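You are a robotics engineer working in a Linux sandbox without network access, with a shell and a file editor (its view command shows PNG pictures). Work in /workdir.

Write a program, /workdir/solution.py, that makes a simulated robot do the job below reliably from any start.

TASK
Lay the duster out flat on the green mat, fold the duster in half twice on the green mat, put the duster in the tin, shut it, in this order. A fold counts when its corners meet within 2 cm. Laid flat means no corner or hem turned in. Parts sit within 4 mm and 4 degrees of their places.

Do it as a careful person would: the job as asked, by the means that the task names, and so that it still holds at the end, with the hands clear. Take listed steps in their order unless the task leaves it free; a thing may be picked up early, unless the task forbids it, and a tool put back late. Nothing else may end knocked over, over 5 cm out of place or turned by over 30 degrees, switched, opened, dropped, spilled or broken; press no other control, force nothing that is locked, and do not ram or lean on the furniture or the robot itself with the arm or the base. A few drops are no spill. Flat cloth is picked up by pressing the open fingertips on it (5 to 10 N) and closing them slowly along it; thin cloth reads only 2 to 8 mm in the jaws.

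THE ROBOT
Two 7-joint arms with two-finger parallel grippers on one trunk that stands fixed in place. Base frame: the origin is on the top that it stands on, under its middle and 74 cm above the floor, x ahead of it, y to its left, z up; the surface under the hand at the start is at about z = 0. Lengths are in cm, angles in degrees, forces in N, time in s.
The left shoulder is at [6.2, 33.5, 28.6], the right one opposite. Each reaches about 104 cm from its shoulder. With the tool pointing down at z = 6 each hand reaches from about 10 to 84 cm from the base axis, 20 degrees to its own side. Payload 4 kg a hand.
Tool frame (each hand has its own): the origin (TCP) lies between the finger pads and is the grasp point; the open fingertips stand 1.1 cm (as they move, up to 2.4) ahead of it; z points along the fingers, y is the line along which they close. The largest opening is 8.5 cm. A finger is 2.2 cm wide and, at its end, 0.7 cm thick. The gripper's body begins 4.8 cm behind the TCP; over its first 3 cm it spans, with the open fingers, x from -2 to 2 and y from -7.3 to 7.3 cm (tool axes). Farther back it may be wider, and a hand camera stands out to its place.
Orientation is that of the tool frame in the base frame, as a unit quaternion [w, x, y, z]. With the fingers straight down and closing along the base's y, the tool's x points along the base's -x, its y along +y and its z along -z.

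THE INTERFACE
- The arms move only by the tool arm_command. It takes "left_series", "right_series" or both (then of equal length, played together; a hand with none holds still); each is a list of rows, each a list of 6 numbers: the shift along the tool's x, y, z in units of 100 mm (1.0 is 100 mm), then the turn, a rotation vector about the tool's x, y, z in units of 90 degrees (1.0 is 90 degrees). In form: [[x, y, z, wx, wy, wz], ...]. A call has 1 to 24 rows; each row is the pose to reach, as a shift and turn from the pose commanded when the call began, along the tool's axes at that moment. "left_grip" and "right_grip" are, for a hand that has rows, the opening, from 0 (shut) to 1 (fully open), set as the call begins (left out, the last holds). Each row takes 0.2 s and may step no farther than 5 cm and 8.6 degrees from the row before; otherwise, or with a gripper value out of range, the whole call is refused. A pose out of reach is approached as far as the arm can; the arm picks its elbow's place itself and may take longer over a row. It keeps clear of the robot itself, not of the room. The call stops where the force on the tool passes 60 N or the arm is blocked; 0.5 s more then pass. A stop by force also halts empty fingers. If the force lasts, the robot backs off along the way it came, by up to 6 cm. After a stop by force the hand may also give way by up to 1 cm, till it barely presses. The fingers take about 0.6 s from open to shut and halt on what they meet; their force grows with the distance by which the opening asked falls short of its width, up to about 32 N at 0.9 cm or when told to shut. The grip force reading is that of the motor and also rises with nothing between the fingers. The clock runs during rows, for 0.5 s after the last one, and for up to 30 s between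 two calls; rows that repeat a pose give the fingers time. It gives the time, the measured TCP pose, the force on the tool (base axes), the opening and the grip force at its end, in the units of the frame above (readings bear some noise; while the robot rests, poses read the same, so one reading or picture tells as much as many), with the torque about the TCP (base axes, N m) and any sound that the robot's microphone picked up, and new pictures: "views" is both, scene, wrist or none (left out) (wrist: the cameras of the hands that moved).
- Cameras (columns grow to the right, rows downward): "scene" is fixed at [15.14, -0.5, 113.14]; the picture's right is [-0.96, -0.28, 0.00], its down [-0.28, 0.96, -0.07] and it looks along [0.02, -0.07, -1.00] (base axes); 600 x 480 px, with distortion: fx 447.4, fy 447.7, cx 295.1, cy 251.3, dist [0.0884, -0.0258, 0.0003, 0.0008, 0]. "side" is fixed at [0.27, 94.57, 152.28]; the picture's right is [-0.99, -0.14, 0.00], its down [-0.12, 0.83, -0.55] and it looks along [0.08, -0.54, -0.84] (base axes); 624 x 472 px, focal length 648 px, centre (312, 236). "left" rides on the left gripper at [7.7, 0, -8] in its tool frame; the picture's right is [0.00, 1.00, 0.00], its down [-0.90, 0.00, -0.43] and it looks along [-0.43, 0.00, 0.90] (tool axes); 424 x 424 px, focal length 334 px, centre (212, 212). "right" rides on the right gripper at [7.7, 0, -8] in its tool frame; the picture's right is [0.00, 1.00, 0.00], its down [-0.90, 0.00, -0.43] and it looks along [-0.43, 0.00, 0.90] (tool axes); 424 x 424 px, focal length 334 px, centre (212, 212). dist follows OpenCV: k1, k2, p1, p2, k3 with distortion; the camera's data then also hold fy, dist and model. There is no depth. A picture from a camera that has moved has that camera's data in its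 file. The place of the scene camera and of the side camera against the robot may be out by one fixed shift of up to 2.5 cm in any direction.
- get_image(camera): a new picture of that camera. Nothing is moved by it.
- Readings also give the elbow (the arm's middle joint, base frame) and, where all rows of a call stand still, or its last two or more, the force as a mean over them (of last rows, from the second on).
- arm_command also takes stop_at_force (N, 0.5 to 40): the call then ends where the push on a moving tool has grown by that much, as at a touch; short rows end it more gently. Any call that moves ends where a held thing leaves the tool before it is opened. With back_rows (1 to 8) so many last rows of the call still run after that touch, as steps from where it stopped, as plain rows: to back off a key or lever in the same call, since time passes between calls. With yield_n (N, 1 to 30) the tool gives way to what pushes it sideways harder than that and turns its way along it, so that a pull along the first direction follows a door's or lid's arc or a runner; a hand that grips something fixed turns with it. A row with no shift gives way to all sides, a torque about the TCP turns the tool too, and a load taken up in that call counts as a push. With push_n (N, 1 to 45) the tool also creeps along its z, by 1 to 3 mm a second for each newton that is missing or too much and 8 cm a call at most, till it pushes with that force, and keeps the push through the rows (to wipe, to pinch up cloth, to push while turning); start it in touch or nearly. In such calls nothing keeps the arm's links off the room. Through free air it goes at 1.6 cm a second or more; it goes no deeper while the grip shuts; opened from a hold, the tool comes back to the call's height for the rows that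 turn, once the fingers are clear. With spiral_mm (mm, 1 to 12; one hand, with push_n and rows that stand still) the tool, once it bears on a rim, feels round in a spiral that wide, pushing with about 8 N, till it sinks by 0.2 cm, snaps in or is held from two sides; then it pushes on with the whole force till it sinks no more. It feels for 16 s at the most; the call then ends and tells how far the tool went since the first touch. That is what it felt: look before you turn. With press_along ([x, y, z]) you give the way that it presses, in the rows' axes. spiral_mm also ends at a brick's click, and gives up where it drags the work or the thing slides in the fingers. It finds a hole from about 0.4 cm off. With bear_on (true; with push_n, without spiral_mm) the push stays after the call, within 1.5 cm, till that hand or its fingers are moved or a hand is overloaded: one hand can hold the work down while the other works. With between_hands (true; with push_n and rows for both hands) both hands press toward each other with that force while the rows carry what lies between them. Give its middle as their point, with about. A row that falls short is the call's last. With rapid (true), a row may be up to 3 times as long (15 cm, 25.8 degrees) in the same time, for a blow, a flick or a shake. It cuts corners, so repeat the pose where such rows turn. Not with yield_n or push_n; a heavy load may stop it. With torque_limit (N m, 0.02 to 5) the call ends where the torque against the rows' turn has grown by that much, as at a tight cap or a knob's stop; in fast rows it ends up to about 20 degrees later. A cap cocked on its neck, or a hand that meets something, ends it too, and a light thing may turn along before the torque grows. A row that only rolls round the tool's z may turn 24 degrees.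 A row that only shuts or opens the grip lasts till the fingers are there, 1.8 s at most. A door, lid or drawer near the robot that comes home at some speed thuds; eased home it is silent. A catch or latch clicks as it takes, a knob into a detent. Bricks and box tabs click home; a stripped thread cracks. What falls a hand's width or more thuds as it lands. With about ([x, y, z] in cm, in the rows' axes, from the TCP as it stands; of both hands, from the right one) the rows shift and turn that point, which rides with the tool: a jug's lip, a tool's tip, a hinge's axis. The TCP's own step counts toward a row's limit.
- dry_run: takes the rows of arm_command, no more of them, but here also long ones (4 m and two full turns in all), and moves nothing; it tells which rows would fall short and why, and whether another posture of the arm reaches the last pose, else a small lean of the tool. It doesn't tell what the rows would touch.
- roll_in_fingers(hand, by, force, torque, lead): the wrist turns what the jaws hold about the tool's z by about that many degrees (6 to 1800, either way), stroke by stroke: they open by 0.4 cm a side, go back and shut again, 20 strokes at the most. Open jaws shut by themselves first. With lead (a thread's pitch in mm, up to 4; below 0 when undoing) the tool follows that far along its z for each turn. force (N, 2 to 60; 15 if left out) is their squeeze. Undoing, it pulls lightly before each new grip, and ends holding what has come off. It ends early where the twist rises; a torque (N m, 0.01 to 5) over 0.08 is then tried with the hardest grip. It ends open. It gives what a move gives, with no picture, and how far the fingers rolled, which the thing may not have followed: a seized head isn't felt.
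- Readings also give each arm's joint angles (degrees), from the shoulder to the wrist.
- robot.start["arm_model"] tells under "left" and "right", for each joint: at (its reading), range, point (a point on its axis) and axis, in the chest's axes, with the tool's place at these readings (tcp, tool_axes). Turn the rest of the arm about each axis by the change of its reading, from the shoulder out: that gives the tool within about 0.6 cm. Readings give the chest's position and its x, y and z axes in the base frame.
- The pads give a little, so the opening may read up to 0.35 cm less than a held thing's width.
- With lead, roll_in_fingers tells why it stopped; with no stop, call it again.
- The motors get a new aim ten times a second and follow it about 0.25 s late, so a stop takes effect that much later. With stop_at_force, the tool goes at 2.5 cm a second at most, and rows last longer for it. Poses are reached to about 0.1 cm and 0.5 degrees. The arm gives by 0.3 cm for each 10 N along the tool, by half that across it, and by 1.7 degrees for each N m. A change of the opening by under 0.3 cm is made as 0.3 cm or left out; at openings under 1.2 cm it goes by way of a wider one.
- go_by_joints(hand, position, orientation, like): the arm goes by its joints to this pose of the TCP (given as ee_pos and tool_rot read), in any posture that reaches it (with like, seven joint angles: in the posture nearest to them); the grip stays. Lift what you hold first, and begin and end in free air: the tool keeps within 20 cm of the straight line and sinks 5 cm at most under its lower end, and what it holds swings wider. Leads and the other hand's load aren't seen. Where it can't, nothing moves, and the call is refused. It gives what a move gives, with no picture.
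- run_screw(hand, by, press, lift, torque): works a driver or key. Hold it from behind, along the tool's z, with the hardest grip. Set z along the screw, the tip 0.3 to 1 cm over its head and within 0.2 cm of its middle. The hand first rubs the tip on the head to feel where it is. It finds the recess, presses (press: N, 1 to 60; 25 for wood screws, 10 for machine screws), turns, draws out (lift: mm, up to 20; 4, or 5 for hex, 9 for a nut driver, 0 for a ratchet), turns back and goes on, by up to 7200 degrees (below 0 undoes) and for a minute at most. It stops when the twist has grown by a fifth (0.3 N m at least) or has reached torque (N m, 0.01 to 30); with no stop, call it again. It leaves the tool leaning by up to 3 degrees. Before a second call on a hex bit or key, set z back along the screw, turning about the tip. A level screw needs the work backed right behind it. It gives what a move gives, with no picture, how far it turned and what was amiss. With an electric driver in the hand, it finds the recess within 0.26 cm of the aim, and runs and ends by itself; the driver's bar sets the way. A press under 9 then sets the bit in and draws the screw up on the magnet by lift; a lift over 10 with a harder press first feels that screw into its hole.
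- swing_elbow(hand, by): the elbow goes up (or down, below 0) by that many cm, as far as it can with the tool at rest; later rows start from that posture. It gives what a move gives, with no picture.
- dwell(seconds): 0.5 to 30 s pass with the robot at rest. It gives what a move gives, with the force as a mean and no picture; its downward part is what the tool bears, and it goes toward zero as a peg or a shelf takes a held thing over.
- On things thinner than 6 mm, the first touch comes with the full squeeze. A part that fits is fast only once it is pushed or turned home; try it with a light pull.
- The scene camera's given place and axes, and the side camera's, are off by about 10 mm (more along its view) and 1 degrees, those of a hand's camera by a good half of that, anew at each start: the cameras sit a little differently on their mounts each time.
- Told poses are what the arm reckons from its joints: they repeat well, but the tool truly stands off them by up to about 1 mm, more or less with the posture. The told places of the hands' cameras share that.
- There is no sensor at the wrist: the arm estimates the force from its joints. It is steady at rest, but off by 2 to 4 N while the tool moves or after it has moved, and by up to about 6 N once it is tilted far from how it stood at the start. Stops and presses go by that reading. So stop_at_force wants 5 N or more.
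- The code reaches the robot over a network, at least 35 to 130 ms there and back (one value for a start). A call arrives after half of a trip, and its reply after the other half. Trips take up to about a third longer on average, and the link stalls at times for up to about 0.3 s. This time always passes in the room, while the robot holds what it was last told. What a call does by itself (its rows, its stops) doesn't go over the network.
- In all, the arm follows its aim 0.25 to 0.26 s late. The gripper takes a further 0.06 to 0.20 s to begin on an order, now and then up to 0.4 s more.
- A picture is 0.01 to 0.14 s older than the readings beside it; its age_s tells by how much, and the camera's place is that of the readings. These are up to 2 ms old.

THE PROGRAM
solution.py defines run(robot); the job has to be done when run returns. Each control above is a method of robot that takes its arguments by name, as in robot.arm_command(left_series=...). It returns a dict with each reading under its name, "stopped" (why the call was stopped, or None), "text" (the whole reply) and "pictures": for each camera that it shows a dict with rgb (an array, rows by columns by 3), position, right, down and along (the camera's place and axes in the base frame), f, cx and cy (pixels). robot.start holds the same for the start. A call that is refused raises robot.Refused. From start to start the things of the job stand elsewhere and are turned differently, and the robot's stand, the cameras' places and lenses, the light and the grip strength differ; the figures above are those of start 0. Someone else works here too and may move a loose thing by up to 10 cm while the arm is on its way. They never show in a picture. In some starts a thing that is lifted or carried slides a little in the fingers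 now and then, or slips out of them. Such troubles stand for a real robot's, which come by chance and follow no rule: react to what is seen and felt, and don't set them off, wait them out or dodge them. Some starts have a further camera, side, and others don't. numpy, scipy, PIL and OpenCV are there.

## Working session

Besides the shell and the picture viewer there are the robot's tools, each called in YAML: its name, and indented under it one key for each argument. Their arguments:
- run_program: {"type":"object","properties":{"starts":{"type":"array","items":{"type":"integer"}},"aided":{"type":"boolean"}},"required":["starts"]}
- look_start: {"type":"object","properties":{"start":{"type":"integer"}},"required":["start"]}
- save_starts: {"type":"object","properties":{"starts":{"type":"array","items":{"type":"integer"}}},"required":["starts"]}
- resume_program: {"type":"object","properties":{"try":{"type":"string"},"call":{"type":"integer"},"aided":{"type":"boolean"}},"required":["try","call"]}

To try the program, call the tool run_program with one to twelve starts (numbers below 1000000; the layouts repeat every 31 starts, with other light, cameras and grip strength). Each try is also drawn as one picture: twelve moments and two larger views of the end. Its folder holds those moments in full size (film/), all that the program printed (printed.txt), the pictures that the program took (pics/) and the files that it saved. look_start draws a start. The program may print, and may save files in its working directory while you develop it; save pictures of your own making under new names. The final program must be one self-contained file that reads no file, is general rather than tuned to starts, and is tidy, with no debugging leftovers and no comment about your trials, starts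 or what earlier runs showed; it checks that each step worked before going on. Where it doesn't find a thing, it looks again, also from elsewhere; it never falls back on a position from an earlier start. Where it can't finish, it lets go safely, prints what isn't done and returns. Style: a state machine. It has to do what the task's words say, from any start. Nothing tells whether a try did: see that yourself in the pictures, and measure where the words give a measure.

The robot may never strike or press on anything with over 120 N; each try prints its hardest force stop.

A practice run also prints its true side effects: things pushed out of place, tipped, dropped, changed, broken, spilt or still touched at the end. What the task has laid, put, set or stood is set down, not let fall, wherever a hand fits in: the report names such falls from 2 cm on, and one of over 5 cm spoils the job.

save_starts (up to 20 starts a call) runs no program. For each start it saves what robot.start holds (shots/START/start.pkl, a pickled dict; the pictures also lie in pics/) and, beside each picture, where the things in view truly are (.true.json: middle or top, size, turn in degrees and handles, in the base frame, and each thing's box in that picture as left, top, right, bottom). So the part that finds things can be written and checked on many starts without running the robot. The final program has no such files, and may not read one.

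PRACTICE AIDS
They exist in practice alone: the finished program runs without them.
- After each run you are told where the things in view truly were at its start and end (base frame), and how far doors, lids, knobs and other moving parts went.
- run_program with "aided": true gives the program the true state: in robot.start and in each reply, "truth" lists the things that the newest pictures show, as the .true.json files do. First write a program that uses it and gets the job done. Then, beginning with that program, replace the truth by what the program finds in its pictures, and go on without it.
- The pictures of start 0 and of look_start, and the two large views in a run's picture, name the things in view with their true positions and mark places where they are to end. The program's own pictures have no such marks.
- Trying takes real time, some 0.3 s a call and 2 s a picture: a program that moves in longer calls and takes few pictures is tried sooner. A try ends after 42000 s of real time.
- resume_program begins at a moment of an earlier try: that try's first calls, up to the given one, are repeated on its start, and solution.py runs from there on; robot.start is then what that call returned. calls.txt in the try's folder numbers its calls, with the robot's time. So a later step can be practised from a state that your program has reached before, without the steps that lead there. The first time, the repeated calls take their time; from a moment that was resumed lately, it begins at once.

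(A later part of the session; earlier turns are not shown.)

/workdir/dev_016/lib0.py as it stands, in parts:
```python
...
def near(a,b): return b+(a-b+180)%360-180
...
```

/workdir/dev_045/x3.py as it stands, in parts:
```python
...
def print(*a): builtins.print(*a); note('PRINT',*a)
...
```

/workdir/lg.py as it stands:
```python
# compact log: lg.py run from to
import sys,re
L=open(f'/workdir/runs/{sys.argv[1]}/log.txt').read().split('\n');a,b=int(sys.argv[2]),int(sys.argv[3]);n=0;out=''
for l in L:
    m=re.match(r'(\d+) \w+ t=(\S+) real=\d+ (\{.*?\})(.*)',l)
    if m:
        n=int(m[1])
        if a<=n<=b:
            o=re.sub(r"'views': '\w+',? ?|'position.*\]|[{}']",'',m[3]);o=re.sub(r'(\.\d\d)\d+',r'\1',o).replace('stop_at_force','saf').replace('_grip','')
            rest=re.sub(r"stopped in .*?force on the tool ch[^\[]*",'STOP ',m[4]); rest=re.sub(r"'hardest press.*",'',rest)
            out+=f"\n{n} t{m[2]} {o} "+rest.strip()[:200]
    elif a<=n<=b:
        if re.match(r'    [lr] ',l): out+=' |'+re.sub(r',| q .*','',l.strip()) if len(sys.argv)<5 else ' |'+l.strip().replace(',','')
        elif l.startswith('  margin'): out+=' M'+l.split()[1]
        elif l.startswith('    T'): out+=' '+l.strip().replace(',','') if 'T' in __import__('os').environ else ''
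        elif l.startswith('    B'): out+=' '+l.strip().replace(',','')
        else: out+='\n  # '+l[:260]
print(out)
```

View /workdir/m.png

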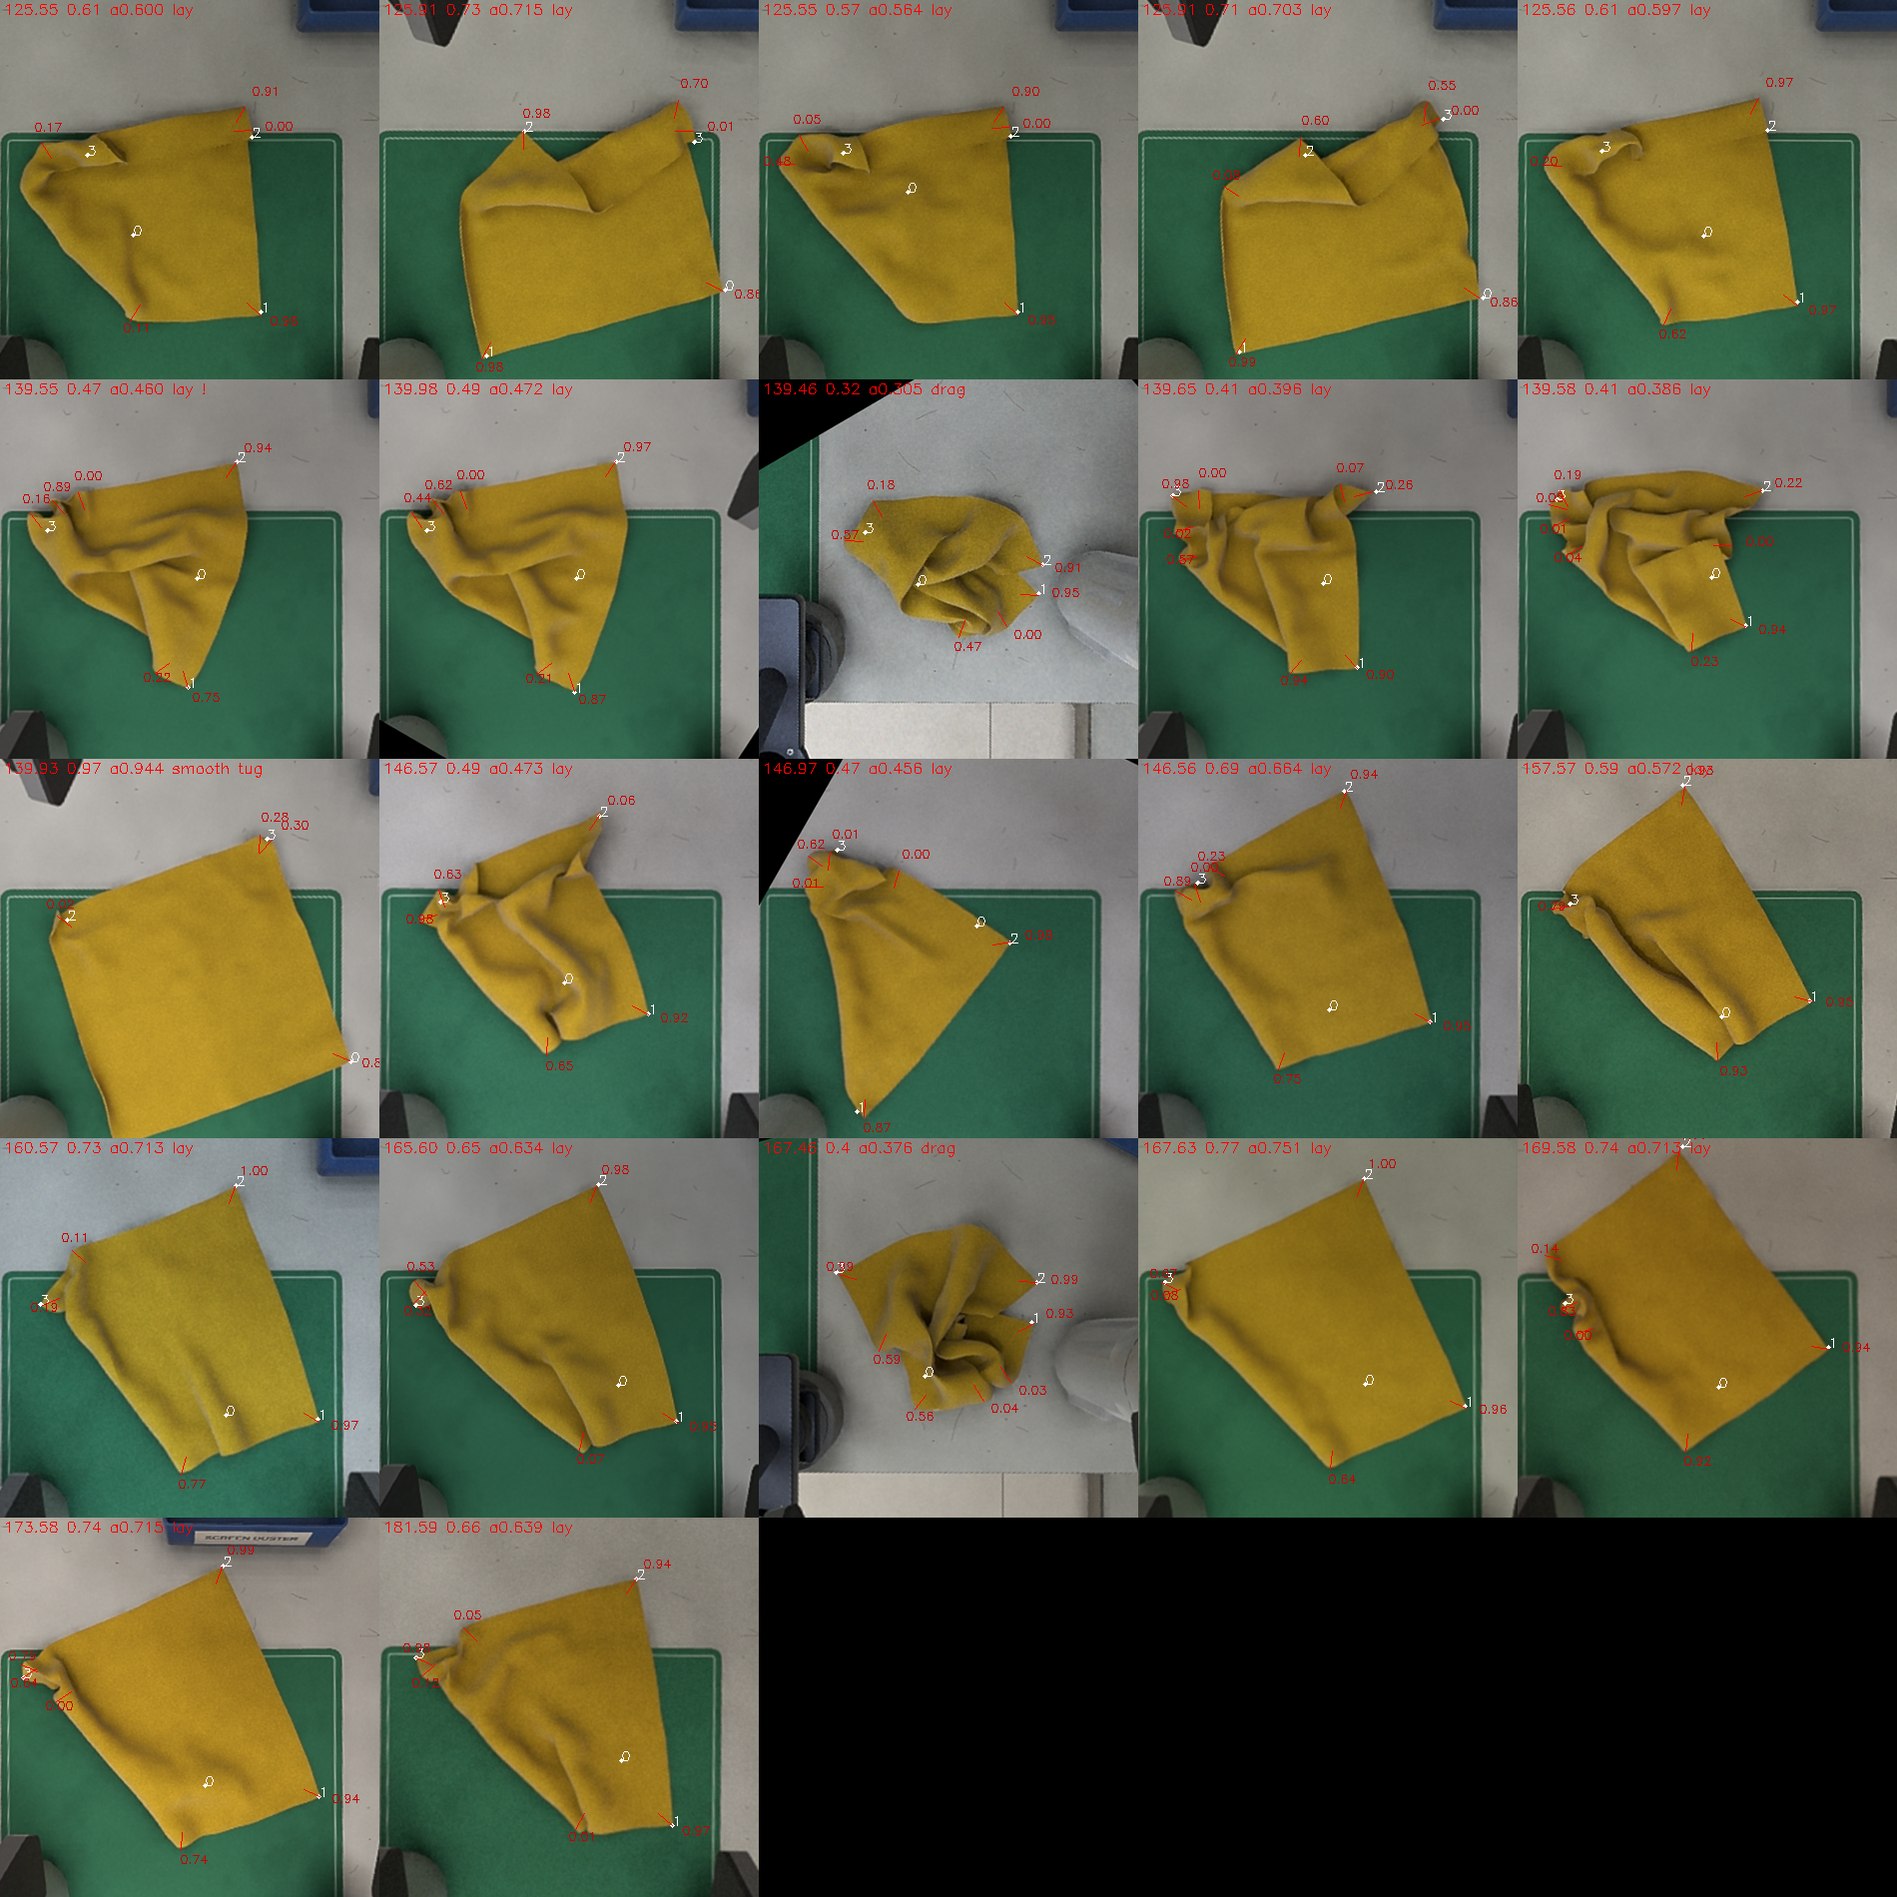

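```bash
cd /workdir; for s in 157 160 163 167 169 173; do n=`grep "STATE check_folds" runs/045_start$s/log.txt | head -1 | cut -d' ' -f5`; echo == $s $n; T=1 python3 lg.py 045_start$s $((n-22)) $((n-6)) | grep -v "^  #" | sed 's/ B .*//; s/right: //; s/M[0-9.-]* *//; s/ open .*//; s/t[0-9.]* //' | cut -c1-170 | sed 's/|r \[[^]]*\]//; s/\[\[/[/' ; done 2>&1 | head -120
```

```text
== 157 174

152 0.14   F [1.0 2.0 1.3] w 1.18 0.1 T [18.5 2.0 3.2] [18.8 1.4 3.7] [17.9 27.9 1.5] [18.3 28.3 1.4]] top 4.0
153 0.08   F [1.7 1.9 0.2] w 0.59 0.2 T [18.5 2.2 3.3] [18.9 1.5 3.8] [17.9 27.9 1.5] [18.3 28.3 1.4]] top 4.0
154 saf: 8   F [1.9 2.1 1.5] w 0.59 0.0 T [18.3 2.8 4.0] [18.6 2.3 4.6] [17.9 27.9 1.5] [18.3 28.3 1.4]] top 4.6
155 0.15   F [1.8 2.4 1.4] w 1.33 0.1 T [18.4 2.8 3.9] [18.7 2.1 4.5] [17.9 27.9 1.5] [18.3 28.3 1.4]] top 4.5
156    F [0.8 2.2 0.8] w 1.33 0.1 T [18.6 2.1 3.4] [19.0 1.3 3.8] [17.9 27.9 1.5] [18.3 28.3 1.4]] top 4.2
157 0.05   F [0.5 1.5 0.6] w 0.44 0.1 T [18.4 2.4 3.6] [18.8 1.6 4.2] [17.9 27.9 1.5] [18.3 28.3 1.4]] top 4.2
158 saf: 8   F [1.0 0.8 -0.1] w 0.44 0.3 T [18.2 2.5 3.7] [18.5 2.1 4.4] [17.9 27.9 1.5] [18.3 28.3 1.4]] top 4.4
159 0.15   F [1.5 1.8 0.7] w 1.37 0.2 T [18.4 2.6 3.7] [18.7 1.9 4.3] [17.9 27.9 1.5] [18.3 28.3 1.4]] top 4.3
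160    F [-0.5 2.1 -0.2] w 1.37 0.0 T [18.6 1.9 3.2] [18.9 1.2 3.7] [17.9 27.9 1.5] [18.3 28.3 1.4]] top 4.2
161 0.04   F [1.0 2.9 1.0] w 0.33 0.7 T [18.5 2.6 3.9] [18.7 2.0 4.5] [17.9 27.9 1.5] [18.3 28.3 1.4]] top 4.5
162 saf: 8   F [4.3 2.2 0.2] w 0.37 1.0 T [18.1 2.3 3.7] [18.4 1.8 4.3] [18.0 28.0 1.5] [18.4 28.4 1.4]] top 4.3
163 0.15   F [1.3 0.2 -0.7] w 1.37 0.0 T [18.9 2.3 3.7] [19.1 1.7 4.3] [18.0 27.9 1.4] [18.3 28.3 1.4]] top 4.3
164    F [1.0 1.3 1.4] w 1.37 0.2 T [18.9 1.9 3.5] [19.0 1.4 4.0] [18.0 27.9 1.4] [18.3 28.3 1.4]] top 4.0
165 left: 0.28  |l [30.82 5.15 4.51] F [2.0 -1.0 -0.6] w 2.44 0.1 T [18.8 1.9 3.2] [18.9 1.4 3.8] [18.0 27.9 1.4] [18.3 28.3 1.4]] top 4.0
166   |l [32.63 11.03 14.1] F [1.1 0.0 1.1] w 2.44 0.1
167 0.0   F [1.6 3.8 1.5] w 0.22 36.8 T [18.8 2.1 3.5] [18.9 1.5 4.2] [18.0 27.9 1.4] [18.3 28.3 1.4]] top 4.2
168   |l [32.56 11.06 18.12] F [0.2 -0.8 -1.0] w 2.44 0.1
== 160 187

165 0.14   F [0.4 0.5 -1.0] w 1.22 0.0 T [19.0 1.2 1.7] [18.7 1.0 3.0] [17.6 28.1 1.3] [17.6 28.7 0.4]] top 3.8
166 0.08   F [1.7 0.9 -0.5] w 0.48 0.2 T [18.8 1.4 2.2] [18.5 1.3 3.6] [17.6 28.1 1.3] [17.6 28.7 0.4]] top 4.0
167 saf: 8   F [1.4 -0.8 -0.2] w 0.48 0.0 T [18.2 2.5 3.7] [18.3 2.2 4.5] [17.6 28.1 1.3] [17.6 28.7 0.4]] top 4.5
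168 0.15   F [1.4 -0.7 -0.3] w 1.29 0.1 T [18.2 2.1 3.4] [18.4 2.0 4.4] [17.6 28.1 1.3] [17.6 28.7 0.4]] top 4.4
169    F [0.4 -0.5 -0.5] w 1.29 0.1 T [18.8 1.3 2.2] [18.5 1.2 3.5] [17.6 28.1 1.3] [17.6 28.7 0.4]] top 3.9
170 0.05   F [1.0 -0.3 -0.5] w 0.31 1.3 T [18.5 1.6 2.8] [18.4 1.7 4.3] [17.6 28.1 1.3] [17.6 28.7 0.4]] top 4.3
171 saf: 8   F [4.2 0.2 0.7] w 0.31 0.7 T [18.0 2.3 3.6] [18.1 1.9 4.3] [17.6 28.1 1.1] [17.6 28.7 0.4]] top 4.3
172 0.15   F [0.8 -0.1 0.7] w 1.33 0.1 T [18.6 1.9 3.3] [18.8 1.7 4.2] [17.6 28.1 1.1] [17.6 28.7 0.4]] top 4.2
173    F [1.1 -0.2 -0.4] w 1.33 0.1 T [18.8 1.5 2.7] [18.7 1.3 3.8] [17.6 28.1 1.1] [17.6 28.7 0.4]] top 3.8
174 0.04   F [2.7 1.0 -0.3] w 0.31 1.1 T [18.7 1.6 2.9] [18.6 1.7 4.2] [17.6 28.1 1.1] [17.6 28.7 0.4]] top 4.2
175 saf: 8   F [4.8 0.0 0.5] w 0.37 1.8 T [18.1 2.2 3.6] [18.1 1.8 4.2] [17.6 28.1 1.1] [17.6 28.7 0.4]] top 4.2
176 0.15   F [2.6 -0.5 0.2] w 1.36 0.0 T [18.6 1.8 3.3] [18.8 1.6 4.1] [17.6 28.1 1.2] [17.6 28.7 0.4]] top 4.1
177    F [0.7 -1.7 -1.1] w 1.36 0.1 T [18.8 1.5 2.7] [18.7 1.3 3.8] [17.6 28.1 1.2] [17.6 28.7 0.4]] top 3.8
178 left: 0.28  |l [30.76 5.12 4.42] F [0.1 0.4 -1.1] w 2.35 0.0 T [18.7 1.4 2.1] [18.5 1.1 3.1] [17.6 28.1 1.2] [17.6 28.7 0.4]] top 4.0
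179   |l [32.62 11.12 14.09] F [0.1 1.4 -1.3] w 2.35 0.0
180 0.0   F [1.3 -1.6 1.0] w 0.24 23.3 T [18.7 1.5 2.5] [18.4 1.6 3.9] [17.6 28.1 1.2] [17.6 28.7 0.4]] top 4.0
181   |l [32.58 11.11 18.05] F [-0.3 1.6 -1.4] w 2.35 0.0
== 163 176

154 0.14   F [1.9 -0.4 -0.7] w 1.2 0.1 T [18.6 1.3 1.8] [18.7 1.3 2.9] [17.7 28.0 1.1] [17.7 28.5 0.4]] top 4.0
155 0.08   F [1.6 -0.8 0.1] w 0.48 0.7 T [18.5 1.5 2.1] [18.5 1.6 3.1] [17.7 28.0 1.1] [17.7 28.5 0.4]] top 3.8
156 saf: 8   F [1.2 -0.3 -0.4] w 0.48 0.0 T [18.0 2.4 3.4] [18.3 2.0 4.2] [17.7 28.0 1.1] [17.7 28.5 0.4]] top 4.2
157 0.15   F [1.1 -0.4 -0.3] w 1.29 0.1 T [18.1 2.0 3.1] [18.4 1.8 3.9] [17.7 28.0 1.1] [17.7 28.5 0.4]] top 3.9
158    F [1.0 -0.6 -1.5] w 1.29 0.1 T [18.8 1.2 2.3] [18.7 1.2 3.4] [17.7 28.0 1.1] [17.7 28.5 0.4]] top 4.0
159 0.05   F [1.1 0.2 -0.5] w 0.51 0.1 T [18.7 1.3 2.3] [18.6 1.3 3.4] [17.7 28.0 1.1] [17.7 28.5 0.4]] top 3.8
160 saf: 8   F [2.2 -0.4 -1.5] w 0.51 0.0 T [18.0 2.3 3.4] [18.3 1.9 4.1] [17.7 28.0 1.1] [17.7 28.5 0.4]] top 4.1
161 0.15   F [2.1 -0.8 -1.5] w 1.32 0.1 T [18.1 2.0 3.1] [18.5 1.7 3.9] [17.7 28.0 1.1] [17.7 28.5 0.4]] top 3.9
162    F [1.9 -0.2 -0.4] w 1.32 0.0 T [18.7 1.3 2.4] [18.6 1.3 3.5] [17.7 28.0 1.1] [17.7 28.5 0.4]] top 4.0
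163 0.04   F [2.0 -0.7 -0.6] w 0.39 0.0 T [18.7 1.4 2.7] [18.6 1.6 3.8] [17.7 28.0 1.1] [17.7 28.5 0.4]] top 4.0
164 saf: 8   F [1.2 -1.1 -0.9] w 0.39 0.2 T [17.9 2.3 3.4] [18.1 2.0 3.9] [17.7 28.0 1.1] [17.7 28.5 0.4]] top 3.9
165 0.15   F [0.9 -1.3 -0.8] w 1.32 0.0 T [18.1 1.9 3.0] [18.4 1.6 3.7] [17.7 28.0 1.1] [17.7 28.5 0.4]] top 3.7
166    F [1.6 -0.6 -1.6] w 1.32 0.2 T [18.7 1.2 2.3] [18.7 1.2 3.4] [17.7 28.0 1.1] [17.7 28.5 0.4]] top 4.0
167 left: 0.28  |l [30.83 5.13 4.5] F [-2.2 2.6 1.0] w 2.43 0.0 T [18.7 1.2 2.1] [18.5 1.2 3.1] [17.7 28.0 1.1] [17.7 28.5 0.4]] top 4.0
168   |l [32.79 10.93 14.08] F [-1.6 2.6 -1.1] w 2.43 0.1
169 0.0   F [0.7 -0.5 -0.7] w 0.24 32.4 T [18.7 1.3 2.4] [18.3 1.8 3.8] [17.7 28.0 1.1] [17.7 28.5 0.4]] top 3.9
170   |l [32.88 10.94 18.07] F [-1.6 2.4 -1.0] w 2.43 0.1
== 167 181

159 0.14   F [0.8 0.8 2.3] w 1.2 0.2 T [18.6 1.7 2.1] [18.9 1.4 3.2] [17.8 28.3 1.1] [17.7 28.6 0.3]] top 4.1
160 0.08   F [0.3 0.0 1.2] w 0.6 0.0 T [18.5 1.9 2.4] [18.7 1.6 3.6] [17.8 28.3 1.1] [17.7 28.6 0.3]] top 4.0
161 saf: 8   F [-1.2 0.2 2.3] w 0.6 0.0 T [18.0 2.9 3.6] [18.6 2.2 4.5] [17.8 28.3 1.1] [17.7 28.6 0.3]] top 4.5
162 0.15   F [-1.7 0.5 2.9] w 1.32 0.1 T [18.1 2.5 3.3] [18.7 1.9 4.2] [17.8 28.3 1.1] [17.7 28.6 0.3]] top 4.2
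163    F [-0.6 -1.3 2.4] w 1.32 0.1 T [20.4 1.8 4.0] [19.8 1.7 4.8] [17.7 28.2 1.1] [17.7 28.6 0.3]] top 4.8
164 0.05   F [-0.9 -0.4 3.8] w 0.4 0.1 T [20.4 1.9 4.1] [19.7 1.8 4.9] [17.7 28.2 1.1] [17.7 28.6 0.3]] top 4.9
165 saf: 8   F [1.4 -1.2 2.3] w 0.44 0.3 T [18.0 2.6 3.7] [18.3 2.1 4.3] [17.7 28.3 1.1] [17.7 28.6 0.3]] top 4.3
166 0.15   F [1.0 -1.0 2.3] w 1.32 0.0 T [18.3 2.2 3.5] [18.7 2.0 4.2] [17.7 28.3 1.1] [17.7 28.6 0.3]] top 4.2
167    F [-1.0 -1.5 2.9] w 1.32 0.1 T [20.3 1.7 4.1] [19.6 1.7 4.6] [17.7 28.2 1.1] [17.7 28.5 0.3]] top 4.6
168 0.04   F [-0.4 -0.9 4.0] w 0.24 35.8 T [20.4 1.8 4.2] [19.5 2.5 5.4] [17.7 28.1 1.1] [17.7 28.4 0.3]] top 5.4
169 saf: 8   F [0.1 -0.4 3.6] w 0.24 20.8 T [18.1 2.4 3.8] [18.3 2.2 4.3] [17.7 28.3 1.1] [17.7 28.4 0.3]] top 4.3
170 0.15   F [0.0 -0.4 3.7] w 1.36 0.0 T [18.3 2.1 3.6] [18.5 2.0 4.2] [17.7 28.3 1.1] [17.7 28.4 0.3]] top 4.2
171    F [1.6 -0.9 3.2] w 1.36 0.1 T [19.4 1.5 3.2] [18.7 1.5 3.7] [17.7 28.3 1.1] [17.7 28.4 0.3]] top 4.1
172 left: 0.28  |l [30.71 5.32 4.42] F [0.3 -2.0 0.7] w 2.36 0.1 T [19.3 1.4 3.0] [18.5 1.4 3.4] [17.7 28.3 1.1] [17.7 28.4 0.3]] top 4.1
173   |l [32.66 11.19 14.07] F [0.4 0.4 -0.3] w 2.36 0.2
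174 0.0   F [1.4 -0.1 4.5] w 0.24 40.8 T [19.2 1.7 3.5] [18.4 2.1 4.3] [17.7 28.3 1.1] [17.7 28.4 0.3]] top 4.3
175   |l [32.68 11.15 18.13] F [1.3 -0.5 -0.5] w 2.36 0.1
== 169 177

155 0.14   F [1.9 -0.1 -1.1] w 1.25 0.1 T [19.2 1.4 1.4] [19.9 1.3 1.9] [18.2 27.8 1.5] [18.2 28.5 0.9]] top 4.1
156 0.08   F [0.1 0.2 -0.4] w 0.69 0.1 T [19.1 1.4 1.6] [19.8 1.2 2.1] [18.2 27.8 1.5] [18.2 28.5 0.9]] top 4.2
157 saf: 8   F [1.6 0.5 -0.8] w 0.69 0.0 T [18.3 2.8 3.4] [19.0 1.7 4.1] [18.2 27.8 1.5] [18.2 28.5 0.9]] top 4.2
158 0.15   F [0.2 -0.5 -1.6] w 1.27 0.2 T [18.3 2.5 3.1] [19.0 1.5 3.8] [18.2 27.8 1.5] [18.2 28.5 0.9]] top 4.2
159    F [1.3 1.3 -1.7] w 1.27 0.0 T [20.9 1.8 3.4] [21.1 1.2 3.6] [18.2 27.7 1.5] [18.2 28.4 0.8]] top 4.3
160 0.05   F [1.2 1.7 -0.3] w 0.52 0.0 T [20.8 1.9 3.5] [21.0 1.2 3.8] [18.2 27.6 1.5] [18.2 28.3 0.8]] top 4.4
161 saf: 8   F [0.3 -0.1 -1.0] w 0.52 0.1 T [18.4 2.6 3.3] [18.9 1.5 3.9] [18.2 27.6 1.5] [18.2 28.3 0.8]] top 4.3
162 0.15   F [-0.4 0.9 -1.2] w 1.32 0.1 T [18.5 2.3 3.1] [19.1 1.3 3.7] [18.2 27.6 1.5] [18.2 28.3 0.8]] top 4.3
163    F [-1.7 -0.2 -1.8] w 1.32 0.0 T [20.8 1.5 3.6] [20.5 1.0 3.6] [18.2 27.6 1.4] [18.2 28.3 0.8]] top 4.4
164 0.04   F [-0.8 0.0 -2.2] w 0.71 0.0 T [20.8 1.4 3.5] [20.5 0.9 3.5] [18.1 27.4 1.4] [18.1 28.1 0.8]] top 4.4
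165 saf: 8   F [4.1 0.0 -1.4] w 0.32 0.9 T [17.9 2.0 3.8] [18.5 1.4 4.3] [18.1 27.7 1.4] [18.1 28.2 0.7]] top 4.5
166 0.15   F [1.7 -0.4 -1.3] w 1.36 0.1 T [18.7 1.9 3.5] [19.1 1.2 3.8] [18.1 27.7 1.4] [18.1 28.2 0.8]] top 4.0
167    F [-0.5 -1.3 -1.2] w 1.36 0.0 T [20.9 1.3 3.7] [20.4 0.9 3.6] [18.1 27.7 1.4] [18.1 28.2 0.8]] top 4.3
168 left: 0.28  |l [31.05 5.38 4.47] F [0.9 -0.6 -0.3] w 2.44 0.1 T [20.9 1.3 3.7] [20.2 0.9 3.4] [18.1 27.7 1.4] [18.1 28.1 0.8]] top 4.4
169   |l [32.95 11.35 14.11] F [1.7 -0.2 -1.9] w 2.44 0.0
170 0.0   F [1.0 0.3 -0.5] w 0.24 24.1 T [20.9 1.4 4.0] [19.8 1.3 4.4] [17.9 27.3 1.5] [18.0 27.9 0.8]] top 4.6
171   |l [32.92 11.33 18.09] F [1.5 0.5 -1.6] w 2.44 0.0
== 173 175

153 0.14   F [-1.2 -2.4 -0.8] w 1.2 0.0 T [19.9 1.4 2.1] [18.9 1.3 3.3] [17.9 28.1 1.1] [17.8 28.6 0.3]] top 4.2
154 0.08   F [-1.8 -3.2 -0.6] w 0.72 0.0 T [19.8 1.4 2.2] [18.8 1.4 3.4] [17.9 28.1 1.1] [17.8 28.6 0.3]] top 3.9
155 saf: 8   F [-1.1 -2.1 -0.5] w 0.72 0.1 T [19.0 2.4 3.7] [18.7 2.1 4.3] [17.9 28.1 1.1] [17.8 28.6 0.3]] top 4.3
156 0.15   F [-1.7 -2.2 -0.3] w 1.32 0.0 T [19.1 2.2 3.5] [18.7 2.0 4.2] [17.9 28.1 1.1] [17.8 28.6 0.3]] top 4.2
157    F [-2.8 -2.6 -0.7] w 1.32 0.0 T [19.8 1.4 2.6] [18.9 1.4 3.7] [17.9 28.1 1.1] [17.8 28.6 0.3]] top 4.2
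158 0.05   F [-2.5 -2.6 -0.3] w 0.48 0.0 T [19.7 1.5 2.6] [18.8 1.4 3.6] [17.9 28.1 1.1] [17.8 28.6 0.3]] top 4.1
159 saf: 8   F [-1.3 -2.6 0.6] w 0.48 0.0 T [19.0 2.5 3.6] [18.5 2.1 4.2] [17.9 28.1 1.0] [17.8 28.6 0.3]] top 4.2
160 0.15   F [-1.3 -2.5 0.7] w 1.28 0.0 T [19.1 2.2 3.4] [18.6 1.9 4.1] [17.9 28.1 1.1] [17.8 28.6 0.3]] top 4.1
161    F [-2.8 -2.8 -0.3] w 1.28 0.2 T [19.8 1.4 2.4] [18.9 1.3 3.5] [17.9 28.1 1.1] [17.8 28.6 0.3]] top 4.1
162 0.04   F [-1.9 -1.9 -0.1] w 0.36 1.0 T [19.6 1.5 2.8] [18.7 1.6 4.0] [17.9 28.1 1.1] [17.8 28.6 0.3]] top 4.1
163 saf: 8   F [-0.9 -2.2 -0.5] w 0.4 0.8 T [18.7 2.8 3.5] [18.3 2.2 4.3] [17.9 28.1 1.0] [17.8 28.6 0.3]] top 4.3
164 0.15   F [-2.4 -2.2 -0.4] w 1.28 0.0 T [19.0 2.3 3.3] [18.6 2.0 4.1] [17.9 28.1 1.0] [17.8 28.6 0.3]] top 4.1
165    F [-2.2 -2.3 0.4] w 1.28 0.1 T [19.7 1.5 2.5] [18.8 1.4 3.5] [17.9 28.1 1.0] [17.8 28.6 0.3]] top 4.0
166 left: 0.28  |l [30.81 5.36 4.45] F [-2.5 -1.3 0.6] w 2.4 0.2 T [19.7 1.4 2.3] [18.8 1.2 3.1] [17.9 28.1 1.0] [17.8 28.6 0.3]] top 4.1
167   |l [32.7 11.23 14.11] F [-0.6 -2.5 0.8] w 2.4 0.0
168 0.0   F [-1.3 -2.3 0.6] w 0.24 26.9 T [19.7 1.7 2.9] [18.6 1.9 4.2] [17.9 28.1 1.0] [17.8 28.6 0.3]] top 4.2
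169   |l [32.68 11.19 18.12] F [0.7 -2.4 -2.0] w 2.4 0.0
```

```bash
cd /workdir; cat > t32.py <<'E'
# x of (near-top corner - near-bottom corner), and near-bottom x, through the scoop
import sys,glob,re,ast,numpy as np
for r in sys.argv[1:]:
  for d in sorted(glob.glob(f'runs/{r}_start*'),key=lambda s:int(s.split('start')[-1])):
    on=False; out=[]; order=None; lab=''
    for l in open(d+'/log.txt'):
        if l.startswith('    T'):
            T=np.array(ast.literal_eval(l[6:l.index(' top')]))
            if on and order is not None:
                a,b=T[order[0]],T[order[1]]; s=f'{lab}:{a[0]-x0:.1f}/{b[0]-x0:.1f}'
                out.append(s)
        m=re.match(r"(\d+) \w+ t=.*",l)
        if m:
            g=re.search(r"right_grip': (?:np.float64\()?([\d.]+)",l); lab=f'{float(g[1])*8.5:.1f}' if g else 'L' if 'left_grip' in l else 'm'
        if l.startswith('>> scoop'):
            on=True; near=np.argsort(T[:,1])[:2]; order=[near[np.argmin(T[near,2])],near[np.argmax(T[near,2])]]; x0=T[order[0],0]
        if l.startswith('STATE') and on: print(d[5:8],d[14:],' '.join(out)); on=False; out=[]
E
python3 t32.py 044 045 | cut -c1-330
```

```text
044 155 m:0.0/0.3 m:1.2/1.1 m:1.3/1.3 m:2.6/1.8 m:2.6/1.8 m:2.6/1.8 m:2.2/1.9 4.5:2.2/1.9 2.5:2.2/1.9 L:2.0/1.4 1.2:2.0/1.3 0.0:1.9/1.2 m:0.6/0.7 3.4:0.4/0.5
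044 157 m:0.0/0.1 m:0.7/0.9 m:0.9/1.1 m:0.8/1.5 m:0.8/1.5 m:0.8/1.5 m:0.5/1.2 4.5:0.6/1.2 2.5:0.7/1.3 L:0.6/1.0 1.2:0.6/1.0 0.0:0.4/0.8 m:0.5/0.7 3.4:0.5/0.9
044 158 m:0.0/-0.1 m:1.5/1.2 m:1.5/1.3 m:1.5/3.7 m:1.5/3.7 m:1.5/3.7 m:1.0/1.9 4.5:1.2/2.0 2.5:1.3/2.1 L:1.3/1.6 1.2:1.3/1.6 0.0:0.7/1.1 m:1.4/1.4 3.4:1.2/1.3
044 160 m:0.0/0.0 m:1.2/1.2 m:1.1/1.1 m:2.2/2.2 m:2.2/2.2 m:2.2/2.2 m:0.8/0.8 4.5:0.7/0.7 2.5:0.6/0.6 L:0.5/0.5 1.2:0.6/0.6 0.0:0.4/0.4 m:0.4/0.4 3.4:0.4/0.4
044 161 m:0.0/0.2 m:1.0/1.2 m:1.2/1.3 m:1.1/3.1 m:1.1/3.0 m:1.1/3.0 m:0.9/1.3 4.5:1.0/1.2 2.5:1.0/1.2 L:1.0/1.0 1.2:1.0/0.9 0.0:1.0/1.0 m:0.8/1.0 3.4:1.1/1.4
044 162 m:0.0/0.2 m:0.6/1.1 m:1.4/2.6 m:1.2/4.9 m:1.2/4.9 m:1.2/4.9 m:0.7/4.1 4.5:0.9/4.3 2.5:0.8/4.2 L:0.8/4.2 1.2:0.9/4.3 0.0:0.8/4.3 m:0.4/3.9 3.4:0.2/2.7
044 163 m:0.0/0.1 m:0.9/1.1 m:1.5/1.4 m:1.3/1.5 m:1.3/1.5 m:1.3/1.5 m:1.3/1.2 4.5:1.3/1.2 2.5:1.3/1.2 L:1.3/1.0 1.2:1.4/1.1 0.0:1.2/0.7 m:1.0/1.1 3.4:1.0/1.0
044 165 m:0.0/0.0 m:0.6/0.9 m:0.7/1.0 m:1.3/3.3 m:1.3/3.3 m:1.3/3.3 m:1.0/2.3 4.5:0.9/1.6 2.5:1.0/1.7 L:0.9/1.4 1.2:1.0/1.5 0.0:0.7/0.7 m:0.3/0.6 3.4:0.6/1.0
044 167 m:0.0/0.4 m:0.6/2.8 m:1.1/3.1 m:1.0/2.6 m:1.0/2.6 m:1.0/1.7 m:0.9/3.1 4.5:1.0/3.1 2.5:1.0/2.9 L:1.0/2.6 1.2:1.0/2.6 0.0:1.1/2.6 m:0.6/2.6 3.4:0.6/2.6
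044 169 m:0.0/0.2 m:0.9/1.3 m:1.2/1.4 m:1.1/2.9 m:1.1/2.9 m:1.1/2.9 m:1.2/2.7 4.5:1.1/1.6 2.5:1.1/1.6 L:1.1/1.4 1.2:1.2/1.5 0.0:0.8/1.0 m:0.3/0.4 3.4:0.5/0.7
044 173 m:0.0/0.2 m:1.0/1.2 m:1.3/1.5 m:1.3/2.9 m:1.3/2.9 m:1.3/2.9 m:1.5/1.8 4.5:1.7/1.8 2.5:1.8/1.9 L:1.7/1.6 1.2:1.7/1.5 0.0:1.6/1.1 m:0.7/0.9 3.4:0.6/0.9
044 181 m:0.0/-0.2 m:1.3/2.4 m:1.4/2.5 m:1.5/5.4 m:1.5/5.4 m:1.5/5.4 m:1.2/3.7 4.5:1.4/3.8 2.5:1.4/3.8 L:1.4/3.9 1.2:1.3/3.9 0.0:1.3/3.9 m:1.4/4.1 3.4:1.3/4.0
045 157 m:0.0/0.0 m:0.9/0.9 m:1.1/1.1 m:0.9/0.9 m:0.9/0.9 m:0.9/0.9 m:0.7/0.7 4.5:0.8/0.8 2.5:0.8/0.8 1.2:0.7/0.7 0.7:0.8/0.8 m:0.5/0.5 1.3:0.6/0.6 m:0.9/0.9 0.5:0.7/0.7 m:0.4/0.4 1.3:0.6/0.6 m:0.8/0.8 0.4:0.6/0.6 m:0.3/0.3 1.3:1.0/1.0 m:0.9/0.9 L:0.8/0.8 0.0:0.8/0.8 m:0.7/0.7 3.4:0.7/0.7
045 158 m:0.0/0.1 m:1.3/1.4 m:1.3/1.4 m:1.9/2.1 m:1.8/2.0 m:1.8/2.0 m:1.0/1.0 4.5:1.2/1.1 2.5:1.2/1.1 1.2:1.2/1.1 0.7:1.2/1.0 m:0.7/0.7 1.3:0.9/0.8 m:1.2/1.0 0.5:1.0/0.9 m:0.8/0.7 1.3:0.9/0.8 m:1.2/1.0 0.4:1.2/1.0 m:0.6/0.6 1.3:0.9/0.8 m:1.2/1.0 L:1.1/0.8 0.0:1.0/0.7 m:1.5/1.2 3.4:1.8/1.6
045 160 m:0.0/0.3 m:1.2/1.4 m:1.2/1.4 m:2.4/2.4 m:2.4/2.4 m:2.4/2.4 m:1.4/1.0 4.5:1.4/1.1 2.5:1.4/1.0 1.2:1.4/1.1 0.7:1.2/0.9 m:0.6/0.7 1.3:0.6/0.8 m:1.2/0.9 0.5:0.9/0.8 m:0.4/0.5 1.3:1.0/1.2 m:1.2/1.1 0.4:1.1/1.0 m:0.5/0.5 1.3:1.0/1.2 m:1.2/1.1 L:1.1/0.9 0.0:1.1/0.8 m:0.9/0.7 3.4:0.6/0.6
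045 161 m:0.0/0.1 m:0.8/1.2 m:1.1/1.4 m:0.8/3.0 m:0.8/3.0 m:0.8/3.0 m:0.5/1.3 4.5:0.6/1.3 2.5:0.6/1.2 1.2:0.7/1.3 0.7:0.6/1.1 m:0.4/1.0 1.3:0.4/1.1 m:0.9/1.3 0.5:0.8/1.2 m:0.4/0.9 1.3:0.4/1.0 m:0.9/1.3 0.4:0.7/1.0 m:0.1/0.5 1.3:0.5/0.9 m:1.1/1.1 L:0.9/0.9 0.0:1.1/1.0 m:1.0/1.0 3.4:1.1/0.9
045 162 m:0.0/3.5 m:1.0/3.3 m:1.2/3.6 m:4.9/3.8 m:4.8/3.8 m:4.7/4.9 m:3.0/2.6 4.5:3.1/2.7 2.5:3.3/2.9 1.2:3.2/2.9 0.7:3.4/2.9 m:1.2/2.3 1.3:2.5/2.7 m:5.7/4.6 0.5:5.5/4.4 m:2.4/3.4 1.3:3.6/3.4 m:5.3/5.4 0.4:5.3/5.4 m:1.8/3.3 1.3:2.1/3.3 m:4.8/4.4 L:4.8/4.3 0.0:4.7/4.3 m:5.4/5.3 3.4:4.0/5.9
045 163 m:0.0/0.0 m:0.8/0.8 m:1.0/1.0 m:0.9/1.1 m:0.9/1.1 m:0.9/1.1 m:0.8/0.8 4.5:0.7/0.8 2.5:0.8/0.8 1.2:0.7/0.8 0.7:0.6/0.6 m:0.1/0.4 1.3:0.2/0.5 m:0.9/0.8 0.5:0.8/0.7 m:0.1/0.4 1.3:0.2/0.6 m:0.8/0.7 0.4:0.8/0.7 m:0.0/0.2 1.3:0.2/0.5 m:0.8/0.8 L:0.8/0.6 0.0:0.8/0.4 m:0.5/0.6 3.4:0.5/0.6
045 165 m:0.0/0.2 m:1.3/1.3 m:1.3/1.3 m:1.1/2.8 m:1.1/2.8 m:1.1/2.8 m:0.9/1.0 4.5:1.0/1.0 2.5:1.0/1.0 1.2:1.1/1.0 0.7:1.1/0.9 m:0.6/0.8 1.3:0.7/0.9 m:1.1/1.0 0.5:1.1/0.9 m:0.6/0.6 1.3:0.7/0.8 m:1.1/0.9 0.4:1.0/0.8 m:0.3/0.4 1.3:0.9/1.1 m:1.3/1.1 L:1.3/1.0 0.0:1.2/0.9 m:0.9/0.6 3.4:0.7/0.5
045 167 m:0.0/0.2 m:1.0/1.2 m:1.0/1.3 m:0.8/3.0 m:0.8/3.0 m:0.8/3.0 m:0.7/1.2 4.5:0.8/1.3 2.5:0.9/1.3 1.2:1.0/1.3 0.7:0.9/1.1 m:0.4/1.0 1.3:0.5/1.1 m:2.8/2.2 0.5:2.8/2.1 m:0.4/0.7 1.3:0.7/1.1 m:2.7/2.0 0.4:2.8/1.9 m:0.5/0.7 1.3:0.7/0.9 m:1.8/1.1 L:1.7/0.9 0.0:1.6/0.8 m:1.4/0.9 3.4:1.2/0.5
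045 169 m:0.0/0.2 m:1.5/1.6 m:1.7/1.8 m:1.4/3.1 m:1.4/3.1 m:1.4/3.1 m:1.5/2.6 4.5:1.3/2.1 2.5:1.3/2.1 1.2:1.5/2.2 0.7:1.4/2.1 m:0.6/1.3 1.3:0.6/1.3 m:3.2/3.4 0.5:3.1/3.3 m:0.7/1.2 1.3:0.8/1.4 m:3.1/2.8 0.4:3.1/2.8 m:0.2/0.8 1.3:1.0/1.4 m:3.2/2.7 L:3.2/2.5 0.0:3.2/2.1 m:2.7/2.3 3.4:3.0/2.3
045 173 m:0.0/0.3 m:1.2/1.5 m:1.8/1.7 m:3.5/2.5 m:3.5/2.6 m:3.5/2.6 m:2.2/1.3 4.5:2.3/1.3 2.5:2.4/1.5 1.2:2.3/1.3 0.7:2.2/1.2 m:1.4/1.1 1.3:1.5/1.1 m:2.2/1.3 0.5:2.1/1.2 m:1.4/0.9 1.3:1.5/1.0 m:2.2/1.3 0.4:2.0/1.1 m:1.1/0.7 1.3:1.4/1.0 m:2.1/1.2 L:2.1/1.2 0.0:2.1/1.0 m:2.0/1.0 3.4:1.9/1.3
045 181 m:0.0/0.0 m:1.3/1.3 m:1.3/1.3 m:2.2/2.3 m:2.2/2.2 m:2.2/2.2 m:1.3/1.3 4.5:1.2/1.2 2.5:1.3/1.3 1.2:1.2/1.2 0.7:1.2/1.1 m:0.8/0.7 1.3:0.9/0.8 m:1.2/1.0 0.5:1.0/0.9 m:0.8/0.7 1.3:1.0/0.8 m:1.2/0.9 0.4:1.1/0.8 m:0.5/0.4 1.3:1.2/1.0 m:1.4/1.0 L:1.1/0.8 0.0:1.0/0.8 m:1.4/1.2 3.4:1.7/1.2
```

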